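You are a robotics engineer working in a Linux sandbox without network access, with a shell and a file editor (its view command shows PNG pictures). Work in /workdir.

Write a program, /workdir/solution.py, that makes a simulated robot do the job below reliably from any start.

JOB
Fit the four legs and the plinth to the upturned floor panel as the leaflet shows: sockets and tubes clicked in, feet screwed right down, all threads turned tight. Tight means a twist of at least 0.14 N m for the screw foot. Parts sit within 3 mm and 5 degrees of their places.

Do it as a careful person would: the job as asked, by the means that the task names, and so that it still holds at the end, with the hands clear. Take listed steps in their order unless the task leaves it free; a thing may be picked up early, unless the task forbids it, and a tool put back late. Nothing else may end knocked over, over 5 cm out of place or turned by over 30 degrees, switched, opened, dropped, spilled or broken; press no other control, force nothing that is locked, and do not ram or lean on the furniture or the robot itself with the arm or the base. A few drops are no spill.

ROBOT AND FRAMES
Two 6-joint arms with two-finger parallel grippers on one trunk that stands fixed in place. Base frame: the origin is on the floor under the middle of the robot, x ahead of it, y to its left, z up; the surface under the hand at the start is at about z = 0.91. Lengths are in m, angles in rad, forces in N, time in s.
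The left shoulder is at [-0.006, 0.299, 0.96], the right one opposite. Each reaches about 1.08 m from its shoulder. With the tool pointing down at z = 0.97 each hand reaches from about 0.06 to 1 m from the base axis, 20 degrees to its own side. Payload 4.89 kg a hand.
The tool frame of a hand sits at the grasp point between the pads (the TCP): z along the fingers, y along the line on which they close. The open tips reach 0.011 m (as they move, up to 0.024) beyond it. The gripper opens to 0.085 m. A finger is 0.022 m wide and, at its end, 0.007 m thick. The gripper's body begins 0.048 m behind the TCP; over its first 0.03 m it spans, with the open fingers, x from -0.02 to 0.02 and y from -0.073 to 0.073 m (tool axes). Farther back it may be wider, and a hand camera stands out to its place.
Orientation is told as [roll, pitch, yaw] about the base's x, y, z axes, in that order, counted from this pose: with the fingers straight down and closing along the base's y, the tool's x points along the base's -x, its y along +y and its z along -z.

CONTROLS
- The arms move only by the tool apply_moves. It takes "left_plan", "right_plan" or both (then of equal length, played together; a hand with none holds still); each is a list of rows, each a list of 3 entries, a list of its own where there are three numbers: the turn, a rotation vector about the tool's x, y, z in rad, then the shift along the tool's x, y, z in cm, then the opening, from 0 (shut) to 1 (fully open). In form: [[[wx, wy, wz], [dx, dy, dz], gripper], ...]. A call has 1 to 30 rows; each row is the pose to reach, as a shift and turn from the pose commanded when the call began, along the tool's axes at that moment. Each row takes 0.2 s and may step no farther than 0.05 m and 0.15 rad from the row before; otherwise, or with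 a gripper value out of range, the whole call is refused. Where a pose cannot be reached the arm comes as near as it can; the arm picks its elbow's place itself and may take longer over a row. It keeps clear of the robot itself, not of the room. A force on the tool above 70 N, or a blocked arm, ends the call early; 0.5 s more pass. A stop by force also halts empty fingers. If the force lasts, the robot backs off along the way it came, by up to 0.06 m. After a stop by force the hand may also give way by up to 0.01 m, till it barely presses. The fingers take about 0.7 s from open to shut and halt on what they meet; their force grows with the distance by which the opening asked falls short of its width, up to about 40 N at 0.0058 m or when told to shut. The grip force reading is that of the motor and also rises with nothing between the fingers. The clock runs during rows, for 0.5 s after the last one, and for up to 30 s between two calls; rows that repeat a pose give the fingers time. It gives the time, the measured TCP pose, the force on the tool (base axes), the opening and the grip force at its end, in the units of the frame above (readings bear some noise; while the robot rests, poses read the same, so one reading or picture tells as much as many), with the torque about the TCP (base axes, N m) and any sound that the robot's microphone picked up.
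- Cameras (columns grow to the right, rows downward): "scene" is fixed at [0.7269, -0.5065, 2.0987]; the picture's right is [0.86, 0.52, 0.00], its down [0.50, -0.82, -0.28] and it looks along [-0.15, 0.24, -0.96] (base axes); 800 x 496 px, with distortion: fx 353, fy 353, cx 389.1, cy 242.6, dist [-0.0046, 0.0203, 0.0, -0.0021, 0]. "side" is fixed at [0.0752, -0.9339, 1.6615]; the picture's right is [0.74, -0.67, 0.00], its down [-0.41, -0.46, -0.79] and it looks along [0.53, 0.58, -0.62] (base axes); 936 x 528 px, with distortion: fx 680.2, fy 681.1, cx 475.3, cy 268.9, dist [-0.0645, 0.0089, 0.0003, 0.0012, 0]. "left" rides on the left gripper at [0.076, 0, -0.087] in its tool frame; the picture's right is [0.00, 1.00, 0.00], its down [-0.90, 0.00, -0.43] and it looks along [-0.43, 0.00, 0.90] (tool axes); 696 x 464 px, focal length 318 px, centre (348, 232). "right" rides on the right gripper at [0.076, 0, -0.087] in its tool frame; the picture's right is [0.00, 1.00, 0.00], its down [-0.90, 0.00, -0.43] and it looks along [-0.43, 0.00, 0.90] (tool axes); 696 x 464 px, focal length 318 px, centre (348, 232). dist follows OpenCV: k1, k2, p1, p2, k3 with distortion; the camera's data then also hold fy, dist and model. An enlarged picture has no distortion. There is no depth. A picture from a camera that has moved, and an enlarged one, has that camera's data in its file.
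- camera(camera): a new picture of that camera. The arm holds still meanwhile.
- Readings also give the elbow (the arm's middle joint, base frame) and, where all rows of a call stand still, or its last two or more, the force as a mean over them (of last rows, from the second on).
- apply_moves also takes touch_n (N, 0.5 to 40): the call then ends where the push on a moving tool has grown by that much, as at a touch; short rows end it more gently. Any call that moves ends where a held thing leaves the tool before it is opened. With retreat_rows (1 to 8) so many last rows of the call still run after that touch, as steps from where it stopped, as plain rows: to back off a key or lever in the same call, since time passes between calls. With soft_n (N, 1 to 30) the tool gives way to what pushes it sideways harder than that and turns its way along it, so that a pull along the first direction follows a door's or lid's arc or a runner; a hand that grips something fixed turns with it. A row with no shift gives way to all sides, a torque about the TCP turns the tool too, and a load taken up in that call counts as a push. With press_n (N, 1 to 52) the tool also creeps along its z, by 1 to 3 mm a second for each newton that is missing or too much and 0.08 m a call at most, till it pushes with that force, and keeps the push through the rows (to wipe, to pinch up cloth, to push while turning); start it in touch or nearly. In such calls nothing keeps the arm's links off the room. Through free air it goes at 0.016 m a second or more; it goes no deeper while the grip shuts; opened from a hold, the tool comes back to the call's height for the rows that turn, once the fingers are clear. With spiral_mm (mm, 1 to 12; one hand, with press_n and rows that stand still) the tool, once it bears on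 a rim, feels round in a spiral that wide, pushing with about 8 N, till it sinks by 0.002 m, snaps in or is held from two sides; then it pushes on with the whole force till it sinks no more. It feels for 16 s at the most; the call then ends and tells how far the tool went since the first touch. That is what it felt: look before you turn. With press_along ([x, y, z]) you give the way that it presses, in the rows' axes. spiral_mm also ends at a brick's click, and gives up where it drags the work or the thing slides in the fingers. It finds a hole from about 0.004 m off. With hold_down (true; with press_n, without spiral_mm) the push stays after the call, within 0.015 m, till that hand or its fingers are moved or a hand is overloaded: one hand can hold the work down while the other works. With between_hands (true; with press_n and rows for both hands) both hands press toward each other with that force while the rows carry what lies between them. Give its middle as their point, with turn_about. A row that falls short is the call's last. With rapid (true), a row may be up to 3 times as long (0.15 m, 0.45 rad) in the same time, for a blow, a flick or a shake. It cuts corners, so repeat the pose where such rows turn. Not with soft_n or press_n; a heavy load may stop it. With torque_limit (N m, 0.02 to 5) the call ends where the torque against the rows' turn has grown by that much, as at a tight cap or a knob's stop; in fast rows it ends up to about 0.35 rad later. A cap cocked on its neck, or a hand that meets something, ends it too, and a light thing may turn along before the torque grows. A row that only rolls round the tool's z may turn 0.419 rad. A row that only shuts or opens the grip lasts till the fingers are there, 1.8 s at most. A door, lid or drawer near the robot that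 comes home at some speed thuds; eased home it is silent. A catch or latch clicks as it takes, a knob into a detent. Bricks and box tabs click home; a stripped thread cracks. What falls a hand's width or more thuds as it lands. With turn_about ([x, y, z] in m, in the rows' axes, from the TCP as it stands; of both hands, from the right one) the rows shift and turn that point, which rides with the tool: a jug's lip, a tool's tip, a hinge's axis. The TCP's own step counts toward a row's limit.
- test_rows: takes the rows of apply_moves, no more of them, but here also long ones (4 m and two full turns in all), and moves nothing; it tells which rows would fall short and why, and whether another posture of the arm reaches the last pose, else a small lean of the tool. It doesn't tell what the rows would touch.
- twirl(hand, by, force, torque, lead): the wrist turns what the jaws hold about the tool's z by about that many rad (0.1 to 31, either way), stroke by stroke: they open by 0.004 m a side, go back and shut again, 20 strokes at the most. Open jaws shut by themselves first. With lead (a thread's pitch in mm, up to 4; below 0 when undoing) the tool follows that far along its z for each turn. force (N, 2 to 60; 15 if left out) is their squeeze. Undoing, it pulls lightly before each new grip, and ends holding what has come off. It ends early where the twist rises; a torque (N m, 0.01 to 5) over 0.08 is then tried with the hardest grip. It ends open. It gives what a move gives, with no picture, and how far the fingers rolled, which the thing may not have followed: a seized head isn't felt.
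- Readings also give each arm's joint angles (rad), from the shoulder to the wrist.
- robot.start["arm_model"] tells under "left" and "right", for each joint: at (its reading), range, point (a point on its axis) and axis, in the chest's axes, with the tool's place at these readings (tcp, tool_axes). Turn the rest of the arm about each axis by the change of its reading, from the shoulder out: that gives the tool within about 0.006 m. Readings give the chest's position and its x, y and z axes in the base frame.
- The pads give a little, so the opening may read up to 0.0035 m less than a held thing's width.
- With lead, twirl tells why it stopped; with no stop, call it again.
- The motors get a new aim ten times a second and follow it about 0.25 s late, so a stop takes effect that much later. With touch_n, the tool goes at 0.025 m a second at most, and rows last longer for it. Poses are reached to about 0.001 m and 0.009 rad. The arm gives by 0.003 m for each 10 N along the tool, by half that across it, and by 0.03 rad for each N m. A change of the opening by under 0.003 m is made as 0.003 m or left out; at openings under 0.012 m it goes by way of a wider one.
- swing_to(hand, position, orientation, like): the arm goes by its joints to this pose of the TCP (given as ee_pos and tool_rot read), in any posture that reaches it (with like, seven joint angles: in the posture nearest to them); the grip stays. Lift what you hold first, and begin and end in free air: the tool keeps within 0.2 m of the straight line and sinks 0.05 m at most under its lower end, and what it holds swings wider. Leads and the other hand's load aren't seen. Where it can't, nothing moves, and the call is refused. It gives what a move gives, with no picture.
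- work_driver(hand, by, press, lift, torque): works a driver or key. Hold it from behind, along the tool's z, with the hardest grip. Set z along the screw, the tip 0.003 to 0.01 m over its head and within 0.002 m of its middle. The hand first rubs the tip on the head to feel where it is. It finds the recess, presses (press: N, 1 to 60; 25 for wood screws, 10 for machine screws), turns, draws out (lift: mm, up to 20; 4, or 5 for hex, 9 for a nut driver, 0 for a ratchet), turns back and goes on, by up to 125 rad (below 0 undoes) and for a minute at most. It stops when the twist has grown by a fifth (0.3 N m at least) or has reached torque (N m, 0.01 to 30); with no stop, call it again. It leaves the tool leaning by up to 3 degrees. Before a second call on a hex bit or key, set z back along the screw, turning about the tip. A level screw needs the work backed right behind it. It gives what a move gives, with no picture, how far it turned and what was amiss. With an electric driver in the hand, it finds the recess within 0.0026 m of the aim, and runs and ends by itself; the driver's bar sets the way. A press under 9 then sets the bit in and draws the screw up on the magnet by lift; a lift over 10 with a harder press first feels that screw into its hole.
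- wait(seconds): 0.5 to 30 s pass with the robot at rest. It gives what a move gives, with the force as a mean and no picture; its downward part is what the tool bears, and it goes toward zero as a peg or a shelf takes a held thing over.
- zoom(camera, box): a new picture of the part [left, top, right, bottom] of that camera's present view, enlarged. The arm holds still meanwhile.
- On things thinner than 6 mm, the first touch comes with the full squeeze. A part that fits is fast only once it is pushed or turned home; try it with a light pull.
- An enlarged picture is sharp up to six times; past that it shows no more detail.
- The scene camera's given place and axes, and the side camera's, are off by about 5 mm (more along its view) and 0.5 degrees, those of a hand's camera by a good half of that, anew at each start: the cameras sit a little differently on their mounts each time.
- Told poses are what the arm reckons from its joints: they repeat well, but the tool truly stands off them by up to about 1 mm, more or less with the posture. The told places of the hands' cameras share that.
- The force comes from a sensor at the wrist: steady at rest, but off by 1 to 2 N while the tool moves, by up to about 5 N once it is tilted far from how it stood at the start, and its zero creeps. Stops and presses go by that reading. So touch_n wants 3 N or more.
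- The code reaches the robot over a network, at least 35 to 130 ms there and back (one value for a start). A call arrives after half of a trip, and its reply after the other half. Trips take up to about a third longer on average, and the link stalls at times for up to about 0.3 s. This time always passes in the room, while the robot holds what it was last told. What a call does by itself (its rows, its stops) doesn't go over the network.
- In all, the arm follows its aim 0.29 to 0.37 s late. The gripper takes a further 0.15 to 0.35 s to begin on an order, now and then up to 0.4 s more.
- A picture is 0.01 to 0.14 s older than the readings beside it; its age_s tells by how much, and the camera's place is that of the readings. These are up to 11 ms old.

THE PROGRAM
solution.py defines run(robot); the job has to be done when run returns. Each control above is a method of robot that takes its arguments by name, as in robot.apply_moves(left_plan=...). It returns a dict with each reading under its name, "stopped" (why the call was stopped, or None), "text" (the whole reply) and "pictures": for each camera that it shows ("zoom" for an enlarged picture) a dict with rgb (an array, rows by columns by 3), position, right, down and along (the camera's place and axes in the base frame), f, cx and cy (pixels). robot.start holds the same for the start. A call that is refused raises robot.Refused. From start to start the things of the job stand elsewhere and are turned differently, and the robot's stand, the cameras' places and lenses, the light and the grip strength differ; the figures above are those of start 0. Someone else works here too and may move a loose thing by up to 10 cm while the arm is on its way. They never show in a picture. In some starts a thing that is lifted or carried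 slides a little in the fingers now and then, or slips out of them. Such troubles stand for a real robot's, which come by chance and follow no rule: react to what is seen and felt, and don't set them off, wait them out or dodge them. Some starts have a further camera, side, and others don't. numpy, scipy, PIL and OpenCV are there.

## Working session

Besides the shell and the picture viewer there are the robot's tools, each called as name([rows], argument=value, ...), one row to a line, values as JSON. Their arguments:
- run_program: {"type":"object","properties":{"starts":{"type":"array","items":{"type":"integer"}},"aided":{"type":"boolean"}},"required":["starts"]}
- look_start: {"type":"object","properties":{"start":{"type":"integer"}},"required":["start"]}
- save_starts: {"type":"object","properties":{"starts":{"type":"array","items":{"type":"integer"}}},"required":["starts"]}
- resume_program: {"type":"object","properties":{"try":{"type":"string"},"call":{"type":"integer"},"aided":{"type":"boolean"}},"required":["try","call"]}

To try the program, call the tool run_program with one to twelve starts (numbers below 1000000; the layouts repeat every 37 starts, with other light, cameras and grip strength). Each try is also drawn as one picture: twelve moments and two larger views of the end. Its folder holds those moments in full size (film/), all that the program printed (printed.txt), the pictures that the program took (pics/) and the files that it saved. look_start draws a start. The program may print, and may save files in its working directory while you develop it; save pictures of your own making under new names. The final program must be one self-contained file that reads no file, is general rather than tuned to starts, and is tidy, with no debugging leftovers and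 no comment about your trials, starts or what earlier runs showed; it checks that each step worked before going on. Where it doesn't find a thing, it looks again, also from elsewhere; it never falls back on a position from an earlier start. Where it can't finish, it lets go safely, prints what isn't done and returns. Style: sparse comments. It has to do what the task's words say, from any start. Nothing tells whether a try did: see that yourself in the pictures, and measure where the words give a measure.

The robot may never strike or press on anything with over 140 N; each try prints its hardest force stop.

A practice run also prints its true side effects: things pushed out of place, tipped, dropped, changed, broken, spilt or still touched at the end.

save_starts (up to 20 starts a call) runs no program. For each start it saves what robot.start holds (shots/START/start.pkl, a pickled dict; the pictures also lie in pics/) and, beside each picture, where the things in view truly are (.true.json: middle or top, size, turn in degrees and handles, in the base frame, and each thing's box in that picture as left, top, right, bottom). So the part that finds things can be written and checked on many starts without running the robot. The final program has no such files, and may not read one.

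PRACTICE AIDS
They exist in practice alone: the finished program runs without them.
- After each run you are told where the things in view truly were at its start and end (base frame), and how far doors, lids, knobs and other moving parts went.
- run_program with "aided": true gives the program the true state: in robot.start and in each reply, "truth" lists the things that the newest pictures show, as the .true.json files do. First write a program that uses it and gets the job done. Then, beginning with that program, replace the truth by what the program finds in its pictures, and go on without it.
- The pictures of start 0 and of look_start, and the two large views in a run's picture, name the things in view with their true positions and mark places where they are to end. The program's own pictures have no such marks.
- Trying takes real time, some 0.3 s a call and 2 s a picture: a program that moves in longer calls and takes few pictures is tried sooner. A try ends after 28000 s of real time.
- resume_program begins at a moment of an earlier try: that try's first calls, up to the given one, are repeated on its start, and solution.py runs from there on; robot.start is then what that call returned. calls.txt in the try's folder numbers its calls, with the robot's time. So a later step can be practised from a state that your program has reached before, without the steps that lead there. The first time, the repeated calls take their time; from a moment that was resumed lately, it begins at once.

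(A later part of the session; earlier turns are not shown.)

run_program(starts=[0,4,8,11], aided=true)

```text
start 0: the program ran to its end; ended at 292 s after 171 calls; force stops 0; side effects: legs socket is still touched; picture: runs/018_start0/film.png
truly, at the start (base frame, m): unit floor panel middle [0.574, -0.046, 0.928], turned -90.0 degrees; plinth board middle [0.852, -0.024, 0.991], turned -83.0 degrees; leg socket middle [0.483, 0.204, 0.947], turned -89.0 degrees; leg socket middle [0.422, 0.283, 0.94], turned -174.0 degrees; leg socket middle [0.42, -0.301, 0.938], turned -134.0 degrees; leg socket middle [0.442, -0.398, 0.941], turned -26.0 degrees; leg tube middle [0.569, 0.225, 0.935], turned 151.0 degrees; leg tube middle [0.639, 0.259, 0.935], turned 155.0 degrees; leg tube middle [0.572, -0.301, 0.935], turned -167.0 degrees; leg tube middle [0.555, -0.418, 0.935], turned -170.0 degrees; screw foot middle [0.513, 0.356, 0.935], turned -39.0 degrees; screw foot middle [0.743, 0.335, 0.944], turned 172.0 degrees; screw foot middle [0.656, -0.305, 0.944], turned 72.0 degrees; screw foot middle [0.66, -0.431, 0.944], turned 165.0 degrees; leg parts board middle [0.583, -0.055, 0.925], turned -89.0 degrees
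truly, at the end (base frame, m): unit floor panel middle [0.574, -0.046, 0.928], turned -90.0 degrees; plinth board middle [0.852, -0.024, 0.991], turned -83.0 degrees; leg socket middle [0.618, 0.084, 0.948], turned 42.0 degrees; leg socket middle [0.422, 0.283, 0.94], turned -174.0 degrees; leg socket middle [0.48, -0.153, 1.096], turned -129.0 degrees; leg socket middle [0.62, -0.176, 0.948], turned -15.0 degrees; leg tube middle [0.569, 0.225, 0.935], turned 38.0 degrees; leg tube middle [0.639, 0.259, 0.935], turned 81.0 degrees; leg tube middle [0.572, -0.301, 0.935], turned -86.0 degrees; leg tube middle [0.555, -0.418, 0.935], turned 0.0 degrees; screw foot middle [0.513, 0.356, 0.935], turned -39.0 degrees; screw foot middle [0.743, 0.335, 0.944], turned 172.0 degrees; screw foot middle [0.656, -0.305, 0.944], turned 72.0 degrees; screw foot middle [0.66, -0.431, 0.944], turned 165.0 degrees; leg parts board middle [0.583, -0.055, 0.925], turned -89.0 degrees
Trying again: the left hand did not get to its place.
Trying again: the right hand did not get to its place.
Trying again: the right hand did not get to its place.
Trying again: the right hand did not get to its place.
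Trying again: the right hand did not get to its place.
Trying again: the right hand did not get to its place.
Trying again: the right hand did not get to its place.
Trying again: the right hand did not get to its place.
Trying again: the right hand did not get to its place.
Trying again: the right hand did not get to its place.
Trying again: the right hand did not get to its place.
Trying again: the right hand did not get to its place.
Traceback (most recent call last):
  File "solution.py", line 1657, in run
    try: _run(_Rb(robot))
         ~~~~^^^^^^^^^^^^
  File "solution.py", line 1590, in run
    job.fit_all(shape)
    ~~~~~~~~~~~^^^^^^^
  File "solution.py", line 1583, in fit_all
    self.persist(lambda: self.advance(shape), lambda: all((shape, h) in self.secured for h in range(len(HOLES))), 14)
    ~~~~~~~~~~~~^^^^^^^^^^^^^^^^^^^^^^^^^^^^^^^^^^^^^^^^^^^^^^^^^^^^^^^^^^^^^^^^^^^^^^^^^^^^^^^^^^^^^^^^^^^^^^^^^^^^^
  File "solution.py", line 1568, in persist
    raise Mishap('too many tries')
<run_path>.Mishap: too many tries

end t=292 calls 171 pics 37 cpu 35

start 4: the program ran to its end; ended at 1183 s after 617 calls; force stops 0; side effects: none; picture: runs/018_start4/film.png
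truly, at the start (base frame, m): unit floor panel middle [0.585, -0.048, 0.928], turned -91.0 degrees; plinth board middle [0.841, -0.012, 0.991], turned -93.0 degrees; leg socket middle [0.421, 0.222, 0.938], turned 132.0 degrees; leg socket middle [0.512, 0.36, 0.938], turned 8.0 degrees; leg socket middle [0.485, -0.307, 0.947], turned -91.0 degrees; leg socket middle [0.423, -0.444, 0.94], turned 163.0 degrees; leg tube middle [0.637, 0.228, 0.935], turned -3.0 degrees; leg tube middle [0.659, 0.302, 0.935], turned -72.0 degrees; leg tube middle [0.527, -0.367, 0.976], turned -102.0 degrees; leg tube middle [0.559, -0.434, 0.935], turned -62.0 degrees; screw foot middle [0.71, 0.211, 0.945], turned -91.0 degrees; screw foot middle [0.771, 0.354, 0.935], turned 72.0 degrees; screw foot middle [0.705, -0.309, 0.945], turned -91.0 degrees; screw foot middle [0.662, -0.424, 0.944], turned -146.0 degrees; leg parts board middle [0.585, -0.048, 0.925], turned -91.0 degrees
truly, at the end (base frame, m): unit floor panel middle [0.584, -0.05, 0.928], turned -91.0 degrees; plinth board middle [0.841, -0.012, 0.991], turned -93.0 degrees; leg socket middle [0.48, 0.082, 0.948], turned 116.0 degrees; leg socket middle [0.63, 0.08, 0.948], turned 61.0 degrees; leg socket middle [0.627, -0.18, 0.948], turned 12.0 degrees; leg socket middle [0.477, -0.178, 0.948], turned -78.0 degrees; leg tube middle [0.63, 0.08, 1.0], turned 22.0 degrees; leg tube middle [0.48, 0.082, 1.0], turned 27.0 degrees; leg tube middle [0.627, -0.18, 1.0], turned 16.0 degrees; leg tube middle [0.477, -0.178, 1.0], turned 36.0 degrees; screw foot middle [0.63, 0.08, 1.062], turned 2.0 degrees; screw foot middle [0.48, 0.082, 1.062], turned -27.0 degrees; screw foot middle [0.477, -0.178, 1.062],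 turned -56.0 degrees; screw foot middle [0.627, -0.18, 1.062], turned -160.0 degrees
end t=1183 calls 617 pics 105 cpu 62

start 8: the program ran to its end; ended at 301 s after 176 calls; force stops 0; side effects: legs socket is still touched; picture: runs/018_start8/film.png
truly, at the start (base frame, m): unit floor panel middle [0.639, 0.0, 0.928], turned -90.0 degrees; plinth board middle [0.987, 0.027, 0.982], turned 89.0 degrees; leg socket middle [0.474, 0.275, 0.94], turned -92.0 degrees; leg socket middle [0.475, 0.381, 0.938], turned 126.0 degrees; leg socket middle [0.483, -0.252, 0.94], turned -21.0 degrees; leg socket middle [0.499, -0.415, 0.932], turned -25.0 degrees; leg tube middle [0.641, 0.298, 0.935], turned 36.0 degrees; leg tube middle [0.682, 0.389, 0.935], turned 100.0 degrees; leg tube middle [0.596, -0.202, 0.935], turned 154.0 degrees; leg tube middle [0.627, -0.292, 0.935], turned 141.0 degrees; screw foot middle [0.721, 0.278, 0.945], turned -90.0 degrees; screw foot middle [0.829, 0.338, 0.929], turned -23.0 degrees; screw foot middle [0.695, -0.24, 0.944], turned 1.0 degrees; screw foot middle [0.769, -0.436, 0.929], turned -10.0 degrees; leg parts board middle [0.639, 0.0, 0.925], turned -90.0 degrees
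truly, at the end (base frame, m): unit floor panel middle [0.639, 0.0, 0.928], turned -90.0 degrees; plinth board middle [0.987, 0.027, 0.982], turned 89.0 degrees; leg socket middle [0.683, 0.13, 0.948], turned -108.0 degrees; leg socket middle [0.59, 0.012, 1.03], turned 112.0 degrees; leg socket middle [0.482, -0.252, 0.94], turned -21.0 degrees; leg socket middle [0.683, -0.13, 0.948], turned 67.0 degrees; leg tube middle [0.641, 0.298, 0.935], turned -4.0 degrees; leg tube middle [0.682, 0.389, 0.935], turned 84.0 degrees; leg tube middle [0.596, -0.202, 0.935], turned 23.0 degrees; leg tube middle [0.627, -0.292, 0.935], turned 44.0 degrees; screw foot middle [0.721, 0.278, 0.945], turned -89.0 degrees; screw foot middle [0.829, 0.338, 0.929], turned -23.0 degrees; screw foot middle [0.695, -0.24, 0.944], turned 1.0 degrees; screw foot middle [0.769, -0.436, 0.929], turned -10.0 degrees; leg parts board middle [0.639, 0.0, 0.925], turned -90.0 degrees; plinth stand middle [0.884, 0.0, 0.929], turned -90.0 degrees
Trying again: no free way for the right hand.
Trying again: the left hand did not get to its place.
Trying again: the left hand did not get to its place.
Trying again: the left hand did not get to its place.
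Trying again: the left hand did not get to its place.
Trying again: the left hand did not get to its place.
Trying again: the left hand did not get to its place.
Trying again: the left hand did not get to its place.
Trying again: the left hand did not get to its place.
Trying again: the left hand did not get to its place.
Trying again: the left hand did not get to its place.
Trying again: the left hand did not get to its place.
Traceback (most recent call last):
  File "solution.py", line 1657, in run
    try: _run(_Rb(robot))
         ~~~~^^^^^^^^^^^^
  File "solution.py", line 1590, in run
    job.fit_all(shape)
    ~~~~~~~~~~~^^^^^^^
  File "solution.py", line 1583, in fit_all
    self.persist(lambda: self.advance(shape), lambda: all((shape, h) in self.secured for h in range(len(HOLES))), 14)
    ~~~~~~~~~~~~^^^^^^^^^^^^^^^^^^^^^^^^^^^^^^^^^^^^^^^^^^^^^^^^^^^^^^^^^^^^^^^^^^^^^^^^^^^^^^^^^^^^^^^^^^^^^^^^^^^^^
  File "solution.py", line 1568, in persist
    raise Mishap('too many tries')
<run_path>.Mishap: too many tries

end t=301 calls 176 pics 41 cpu 35

start 11: the program ran to its end; ended at 1387 s after 695 calls; force stops 0; side effects: none; picture: runs/018_start11/film.png
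truly, at the start (base frame, m): unit floor panel middle [0.794, -0.053, 0.928], turned -90.0 degrees; plinth board middle [1.02, -0.05, 0.991], turned -90.0 degrees; leg socket middle [0.746, 0.186, 0.941], turned -99.0 degrees; leg socket middle [0.619, 0.33, 0.932], turned -58.0 degrees; leg socket middle [0.654, -0.315, 0.941], turned -43.0 degrees; leg socket middle [0.637, -0.42, 0.94], turned 146.0 degrees; leg tube middle [0.83, 0.228, 0.935], turned 36.0 degrees; leg tube middle [0.806, 0.335, 0.935], turned -51.0 degrees; leg tube middle [0.795, -0.279, 0.935], turned -5.0 degrees; leg tube middle [0.846, -0.384, 0.935], turned 14.0 degrees; screw foot middle [1.029, 0.227, 0.935], turned -13.0 degrees; screw foot middle [0.934, 0.36, 0.935], turned -179.0 degrees; screw foot middle [0.916, -0.313, 0.945], turned -90.0 degrees; screw foot middle [0.884, -0.465, 0.935], turned 61.0 degrees; leg parts board middle [0.794, -0.053, 0.925], turned -90.0 degrees
truly, at the end (base frame, m): unit floor panel middle [0.769, -0.06, 0.928], turned -86.0 degrees; plinth board middle [1.02, -0.05, 0.991], turned -90.0 degrees; leg socket middle [0.805, 0.073, 0.948], turned -116.0 degrees; leg socket middle [0.655, 0.063, 0.948], turned -91.0 degrees; leg socket middle [0.821, -0.187, 0.948], turned -30.0 degrees; leg socket middle [0.671, -0.196, 0.948], turned -160.0 degrees; leg tube middle [0.671, -0.196, 1.0], turned -70.0 degrees; leg tube middle [0.805, 0.073, 1.0], turned 146.0 degrees; leg tube middle [0.655, 0.063, 1.0], turned -145.0 degrees; leg tube middle [0.821, -0.187, 1.0], turned -161.0 degrees; screw foot middle [0.655, 0.063, 1.071], turned -15.0 degrees; screw foot middle [0.805, 0.073, 1.062], turned 96.0 degrees; screw foot middle [0.671, -0.196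, 1.062], turned -58.0 degrees; screw foot middle [0.821, -0.187, 1.062], turned 142.0 degrees; leg parts board middle [0.767, -0.06, 0.925], turned -86.0 degrees
Trying again: the right hand did not get to its place.
Trying again: the left hand was stopped on its way: stopped in row 1 (left hand): the held thing left the tool; the commanded pose is now the measured one.
Trying again: a foot is not where it was.
Trying again: no free way for the left hand.
Trying again: a foot was not gripped.
Trying again: a foot was not gripped.
Trying again: a foot was not gripped.
Traceback (most recent call last):
  File "solution.py", line 1657, in run
    try: _run(_Rb(robot))
         ~~~~^^^^^^^^^^^^
  File "solution.py", line 1590, in run
    job.fit_all(shape)
    ~~~~~~~~~~~^^^^^^^
  File "solution.py", line 1583, in fit_all
    self.persist(lambda: self.advance(shape), lambda: all((shape, h) in self.secured for h in range(len(HOLES))), 14)
    ~~~~~~~~~~~~^^^^^^^^^^^^^^^^^^^^^^^^^^^^^^^^^^^^^^^^^^^^^^^^^^^^^^^^^^^^^^^^^^^^^^^^^^^^^^^^^^^^^^^^^^^^^^^^^^^^^
  File "solution.py", line 1568, in persist
    raise Mishap('too many tries')
<run_path>.Mishap: too many tries

end t=1387 calls 695 pics 153 cpu 87
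```

```bash
cd /workdir; grep -v 'TEXT heard' runs/018_start4/log.txt | cut -c1-125 | grep -v -e inspect -e before -e gripped -e ' press ' -e ' nip '| cut -c8- | head -130; echo; grep -A8 -m1 -B6 '!!' runs/018_start0/log.txt | cut -c1-260;  grep -A5 -m2 -B4 '!!' runs/018_start8/log.txt | cut -c1-260
```

```text
#46 p22 listed [0.58, -0.43, 0.94] found=[('socket', np.float64(1.78)), ('socket', np.float64(1.68)), ('tube', np.floa
#46 p22 listed [0.58, 0.33, 0.94] found=[('socket', np.float64(1.81)), ('socket', np.float64(1.78)), ('socket', np.flo
#50 p24 plan 0.86 33.4 -11.9 [42.6, -1.9, 20.0, 0.4]
#60 p27 in hand 0.71 [-0.37, -0.23, 0.26] [0.03, 0.78, 0.0] ERR [0.2, -0.2, -1.2] tilt 0.7/2
#60 p27 panel 0.66 [1.12, 0.05] PERR [-0.7, -0.6]
#60 p27 target 0.56 [-0.75, -0.15, -0.06] PERR [0.4, -0.5]
#62 p27 lowered 4 [-0.02, 0.04, 0.57] [0.2, 0.3, 1.4]
#71 p29 plan 0.36 2.3 0.0 [42.0, 0.0, 16.0, 0.0]
#81 p32 in hand 0.79 [0.9, -0.81, -0.58] [-0.05, 1.63, 0.01] ERR [-0.3, -0.9, -0.1] tilt 1.3/2
#81 p32 panel 0.78 [-0.36, -0.43] PERR [-0.3, -0.6]
#81 p32 target 0.68 [-0.46, 0.39, 0.22] PERR [-0.7, -1.1]
#83 p32 lowered 4 [0.2, 0.21, 0.83] [-1.1, 0.2, 1.3]
#93 p34 plan 0.37 1.86 0.0 [42.0, 0.0, 16.0, 0.0]
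#103 p37 in hand 0.77 [-2.4, -0.9, -3.8] [-0.0, 6.4, -0.0] ERR [0.7, -0.5, 2.2] tilt 6.7/2
#103 p37 panel 0.88 [-1.35, -0.55] PERR [-1.0, -0.5]
#103 p37 target 0.69 [0.93, 0.45, 0.31] PERR [-2.3, -1.0]
#105 p37 lowered 4 [-0.0, 0.3, 5.0] [0.9, 0.7, 0.6]
#106 p37 lowered 10 [1.0, 0.6, 4.1] [0.5, 0.4, 1.7]
#116 p39 plan 0.95 12.5 -32.6 [42.6, -6.3, 20.0, 0.1]
#124 p41 in hand 0.74 [-0.54, -0.67, 0.73] [-0.02, -0.8, -0.01] ERR [-0.5, -0.9, 0.3] tilt 0.9/2
#124 p41 panel 0.73 [-1.01, -0.33] PERR [-0.4, 0.0]
#124 p41 target 0.52 [1.78, 0.06, -0.02] PERR [-1.4, -0.3]
#126 p41 lowered 4 [-0.0, 0.0, 9.1] [-0.4, -0.3, 0.1]
#127 p41 lowered 10 [-0.11, -0.05, 0.97] [0.1, -0.2, 1.7]
#137 p43 plan 2.38 11.2 -89.4 [94.2, -17.4, 12.0, 0.5]
#147 p46 in hand 0.86 [-0.01, -0.5, 0.67] [0.05, 0.08, 0.3] ERR [-0.1, -0.6, 1.4] tilt 0.5/1
#147 p46 panel 0.74 [-0.62, 0.18] PERR [0.3, -0.3]
#147 p46 target 0.82 [-0.66, -0.26, -1.42] PERR [-0.3, -0.1]
#149 p46 lowered 4 [-0.0, 0.2, 3.8] [0.0, 0.0, 1.5]
#159 p48 plan 1.25 0.67 -91.2 [102.0, -14.0, 20.0, 0.0]
#169 p51 in hand 0.91 [0.54, -0.24, 0.03] [0.06, 2.12, 0.01] ERR [0.2, -0.6, 1.4] tilt 2.1/2
#169 p51 panel 0.82 [-0.49, 0.62] PERR [-1.0, -0.2]
#169 p51 target 0.81 [1.6, -0.89, -1.39] PERR [-1.5, 0.4]
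#171 p51 lowered 4 [0.0, 0.1, 3.8] [0.0, 0.1, 1.8]
#180 p53 plan 0.1 0.49 0.0 [109.0, 0.0, 16.0, 0.0]
#190 p56 in hand 0.87 [1.38, -0.55, -0.9] [-0.03, 0.37, -0.02] ERR [-0.6, -1.2, -0.6] tilt 0.3/0
#190 p56 panel 0.89 [-2.02, -1.25] PERR [0.2, -0.4]
#190 p56 target 0.81 [0.61, 0.94, -1.19] PERR [-1.9, -1.6]
#192 p56 lowered 4 [0.41, 0.06, 2.27] [-0.6, -0.3, 1.2]
#202 p58 plan 2.11 29.3 -60.2 [61.6, -14.8, 20.0, -0.4]
#213 p61 in hand 0.74 [1.09, -0.33, 1.13] [0.37, -0.61, 0.74] ERR [-0.6, -0.9, -0.4] tilt 1.1/1
#213 p61 panel 0.77 [-0.76, -1.69] PERR [-0.8, -0.6]
#213 p61 target 0.8 [1.21, 1.62, -0.67] PERR [-1.6, -2.3]
#215 p61 lowered 4 [-0.15, 0.01, 1.94] [0.0, -0.2, 1.1]
#225 p63 plan 0.61 3.2 0.0 [52.0, 0.0, 16.0, 0.0]
#236 p66 in hand 0.79 [2.16, 0.98, 0.42] [0.06, 2.23, 0.0] ERR [-0.2, 0.1, -0.2] tilt 2.2/3
#236 p66 panel 0.86 [-0.28, 0.85] PERR [-0.5, -0.7]
#236 p66 target 0.66 [0.21, -0.49, -0.77] PERR [-0.8, 0.2]
#238 p66 lowered 4 [-0.2, 1.1, 8.7] [-0.2, 0.8, 0.7]
#245 p68 panel 0.76 [0.51, -1.26] PERR [-0.8, 0.8]
#245 p68 target 0.68 [-0.3, -0.5, 8.2] PERR [-0.3, -0.5]
#245 p68 stroke 5.7 0.26 9.3
#252 p68 turned 5.5 0.02 [2.6, 4.1, 3.3]
#260 p68 turned 5.5 0.03 [2.2, 4.0, 0.3]
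#268 p68 turned 5.5 0.06 [-0.3, 4.5, 3.3]
#274 p68 turned 1.48 0.01 [-1.8, 3.1, 0.3]
#278 p68 turned 4.5 -0.11 [0.1, 1.1, 1.3] stopped=stopped in row 8 (left hand): the torque
#288 p68 twist 0.08
#293 p70 panel 0.74 [0.09, 0.28] PERR [-0.6, -0.9]
#293 p70 target 0.67 [-0.12, -0.86, -0.9] PERR [-0.6, -0.7]
#293 p70 tighten 5.7 0.26 60.0 holder=right
#301 p70 held turn [-0.11, -0.11, 0.27] stopped=stopped in row 2 (left hand): the torque
#309 p70 twist 0.26
#318 p72 panel 0.71 [-0.24, 0.23] PERR [0.3, -0.5]
#318 p72 target 0.7 [-0.37, -0.78, -0.83] PERR [0.1, -0.3]
#323 p74 plan 0.58 0.64 0.0 [46.0, 0.0, 16.0, 0.0]
#333 p77 in hand 0.74 [0.8, -0.99, -1.32] [-0.01, 0.16, 0.0] ERR [-0.9, -0.9, 0.7] tilt 0.2/0
#333 p77 panel 0.86 [-0.64, -0.62] PERR [-0.3, -1.1]
#333 p77 target 0.65 [-0.03, 0.86, -0.47] PERR [-0.9, -1.7]
#335 p77 lowered 4 [-0.2, -0.5, 9.6] [-0.7, -0.7, 0.2]
#342 p79 panel 0.72 [1.01, -0.16] PERR [-1.1, -1.3]
#342 p79 target 0.63 [-0.4, 0.9, 7.2] PERR [-0.1, -1.5]
#342 p79 stroke 5.7 0.26 9.3
#348 p79 turned 5.5 0.01 [0.3, 4.8, 3.5]
#356 p79 turned 5.5 0.03 [1.6, 3.9, 3.8]
#364 p79 turned 5.5 0.01 [-1.5, 3.1, 0.6]
#370 p79 turned 1.48 0.04 [-2.0, 2.7, 3.6]
#374 p79 turned 4.5 -0.11 [0.2, 1.7, 0.7] stopped=stopped in row 8 (right hand): the torqu
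#384 p79 twist 0.08
#389 p81 panel 0.71 [0.49, -0.97] PERR [-0.5, -0.5]
#389 p81 target 0.64 [-0.5, 0.75, -1.53] PERR [-0.0, -1.5]
#389 p81 tighten 5.7 0.26 60.0 holder=left
#398 p81 held turn [0.06, 0.12, 0.9] stopped=stopped in row 2 (right hand): the torqu
#408 p81 twist 0.24
#417 p83 panel 0.71 [0.4, -0.94] PERR [-0.5, -0.7]
#417 p83 target 0.64 [-0.46, 1.07, -1.88] PERR [-0.1, -1.7]
#422 p85 plan 0.59 0.91 0.0 [52.0, 0.0, 16.0, 0.0]
#432 p88 in hand 0.73 [-0.74, -0.38, 1.93] [-0.03, 0.12, 0.0] ERR [-1.0, -1.1, -1.1] tilt 0.4/1
#432 p88 panel 0.9 [-1.09, 1.44] PERR [-0.6, -0.6]
#432 p88 target 0.63 [1.73, -1.07, -0.96] PERR [-1.7, 0.8]
#434 p88 lowered 4 [0.2, 0.0, 8.4] [-0.2, -0.3, 0.5]
#441 p90 panel 0.84 [-1.65, 0.33] PERR [0.3, -0.2]
#441 p90 target 0.69 [1.6, -0.6, 8.2] PERR [-1.4, 0.1]
#441 p90 stroke 5.7 0.26 9.3
#448 p90 turned 5.5 0.02 [-1.0, 5.3, 2.8]
#456 p90 turned 5.5 0.03 [1.5, 2.9, 5.3]
#464 p90 turned 5.5 0.04 [-0.3, 3.4, 5.4]
#470 p90 turned 1.48 0.01 [-1.5, -0.1, 3.3]
#474 p90 turned 4.5 -0.16 [-0.6, 0.9, 1.3] stopped=stopped in row 10 (left hand): the torqu
#484 p90 twist 0.1
#489 p92 panel 0.85 [-2.32, 0.35] PERR [0.2, -0.5]
#489 p92 target 0.68 [1.81, -0.81, -0.54] PERR [-2.1, -0.1]
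#489 p92 tighten 5.7 0.26 75.0 holder=left
#497 p92 held turn [0.12, -0.17, 1.24] stopped=stopped in row 3 (right hand): the torqu
#507 p92 twist 0.25
#516 p94 panel 0.83 [-1.52, 0.6] PERR [-0.3, -1.0]
#516 p94 target 0.69 [1.62, -0.92, -0.52] PERR [-1.8, -0.4]
#521 p96 plan 0.61 3.6 0.0 [49.0, 0.0, 16.0, 0.0]
#531 p99 in hand 0.66 [1.52, -0.75, -1.07] [0.0, -4.3, -0.0] ERR [-0.6, -0.6, -0.1] tilt 4.2/3
#531 p99 panel 0.88 [-2.15, -0.6] PERR [-0.2, -1.3]
#531 p99 target 0.63 [2.0, 1.12, -0.19] PERR [-2.4, -1.9]
#533 p99 lowered 4 [-0.4, -0.1, 9.4] [-0.6, 0.2, 0.7]
#540 p101 panel 0.79 [-1.04, -0.35] PERR [-0.8, -0.9]
#540 p101 target 0.65 [2.0, 0.8, 7.1] PERR [-1.8, -1.2]
#540 p101 stroke 5.7 0.26 9.3
#546 p101 turned 5.5 0.04 [-1.1, 2.7, 3.8]
#554 p101 turned 5.5 0.02 [-0.1, 0.6, 6.2]
#562 p101 turned 5.5 0.02 [-1.7, 2.3, 3.7]
#568 p101 turned 1.48 0.04 [2.3, 2.7, 3.0]
#572 p101 turned 4.5 -0.1 [-1.3, 1.3, 1.1] stopped=stopped in row 8 (right hand): the torqu
#582 p101 twist 0.08
#587 p103 panel 0.78 [-1.97, -1.24] PERR [0.2, -0.5]
#587 p103 target 0.64 [2.05, 0.34, -1.39] PERR [-1.8, -1.7]
#587 p103 tighten 5.7 0.26 75.0 holder=left
#596 p103 held turn [-0.0, 0.11, 0.99] stopped=stopped in row 3 (right hand): the torqu
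#606 p103 twist 0.23
#616 p105 panel 0.8 [-1.79, -0.22] PERR [0.2, -0.4]
#616 p105 target 0.62 [1.79, 0.59, -1.62] PERR [-1.5, -0.6]
#617 !! end t=1183 calls 617 pics 105 cpu 62

 223.8 #111 p37 in hand 0.82 [1.02, 0.84, 0.92] [0.0, -3.5, 0.0] ERR [0.9, 0.2, 0.3] tilt 3.4/2
 223.8 #111 p37 panel 0.67 [2.18, -0.99] PERR [-1.8, 1.1]
 223.8 #111 p37 target 0 [0.0, 0.0, 0.0] PERR [0.3, 0.1]
 225.6 #112 p37 TEXT left hand out of reach, approached as far as the arm can: row 3 (row 3: the arm would meet the other arm; short by 0.016 m and 0.017 rad)
 226.7 #113 p37 TEXT left hand out of reach, approached as far as the arm can: row 1 (row 1: the arm would meet the other arm; short by 0.046 m and 0.14 rad)
 227.7 #114 p37 TEXT left hand out of reach, approached as far as the arm can: row 1 (row 1: the arm would meet the other arm; short by 0.046 m and 0.14 rad)
 227.7 #114 !! Trying again: the left hand did not get to its place.
 228.7 #115 p37 TEXT left hand out of reach, approached as far as the arm can: row 1 (row 1: the arm would meet the other arm; short by 0.007 m and 0.0 rad)
 232.8 #117 p37 TEXT right hand out of reach, approached as far as the arm can: row 1 (row 1: the arm would meet the other arm; short by 0.022 m and 0.052 rad)
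 233.8 #118 p37 TEXT right hand out of reach, approached as far as the arm can: row 1 (row 1: the arm would meet the other arm; short by 0.044 m and 0.105 rad)
 234.7 #119 p37 TEXT right hand out of reach, approached as far as the arm can: row 1 (row 1: the arm would meet the other arm; short by 0.044 m and 0.105 rad)
 234.7 #119 !! Trying again: the right hand did not get to its place.
 235.7 #120 p37 TEXT left hand out of reach, approached as far as the arm can: row 1 (row 1: the arm would meet the other arm; short by 0.008 m and 0.0 rad)
 239.9 #122 p37 TEXT right hand out of reach, approached as far as the arm can: row 1 (row 1: the arm would meet the other arm; short by 0.029 m and 0.07 rad)
 240.8 #123 p37 TEXT right hand out of reach, approached as far as the arm can: row 1 (row 1: the arm would meet the other arm; short by 0.046 m and 0.105 rad)
 219.5 #113 p39 panel 0.69 [1.24, -2.21] PERR [-2.8, 0.4]
 235.7 #119 p41 in hand 0.77 [-0.1, -0.16, 0.26] [-0.07, -0.59, -0.05] ERR [-0.9, -0.4, -0.6] tilt 0.5/2
 235.7 #119 p41 panel 0.86 [-1.38, 2.27] PERR [-1.6, -1.9]
 235.7 #119 p41 target 0 [1.89, -0.65, 0.03] PERR [-2.9, 0.4]
 235.7 #119 !! Trying again: no free way for the right hand.
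 243.3 #122 p41 TEXT left hand out of reach, approached as far as the arm can: row 4 (row 4: the arm would meet the other arm; short by 0.024 m and 0.07 rad)
 244.3 #123 p41 TEXT left hand out of reach, approached as far as the arm can: row 1 (row 1: the arm would meet the other arm; short by 0.031 m and 0.07 rad)
 245.2 #124 p41 TEXT left hand out of reach, approached as far as the arm can: row 1 (row 1: the arm would meet the other arm; short by 0.031 m and 0.07 rad)
 245.2 #124 !! Trying again: the left hand did not get to its place.
 247.3 #125 p41 TEXT left hand out of reach, approached as far as the arm can: row 4 (row 4: the arm would meet the other arm; short by 0.01 m and 0.0 rad)
 248.3 #126 p41 TEXT right hand out of reach, approached as far as the arm can: row 1 (row 1: the arm would meet the other arm; short by 0.01 m and 0.0 rad)
 249.8 #127 p41 TEXT left hand out of reach, approached as far as the arm can: row 1 (row 1: the arm would meet the other arm; short by 0.036 m and 0.07 rad)
 250.7 #128 p41 TEXT left hand out of reach, approached as far as the arm can: row 1 (row 1: the arm would meet the other arm; short by 0.036 m and 0.07 rad)
 251.7 #129 p41 TEXT left hand out of reach, approached as far as the arm can: row 1 (row 1: the arm would meet the other arm; short by 0.036 m and 0.07 rad)
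```

```bash
cd /workdir; wc -l src/*.py
```

```text
  171 src/a_geometry.py
  145 src/b_arms.py
  431 src/c_vision.py
  202 src/d_cell.py
  125 src/e_survey.py
  328 src/f_parts.py
  138 src/g_feet.py
   52 src/z_job.py
 1592 total
```

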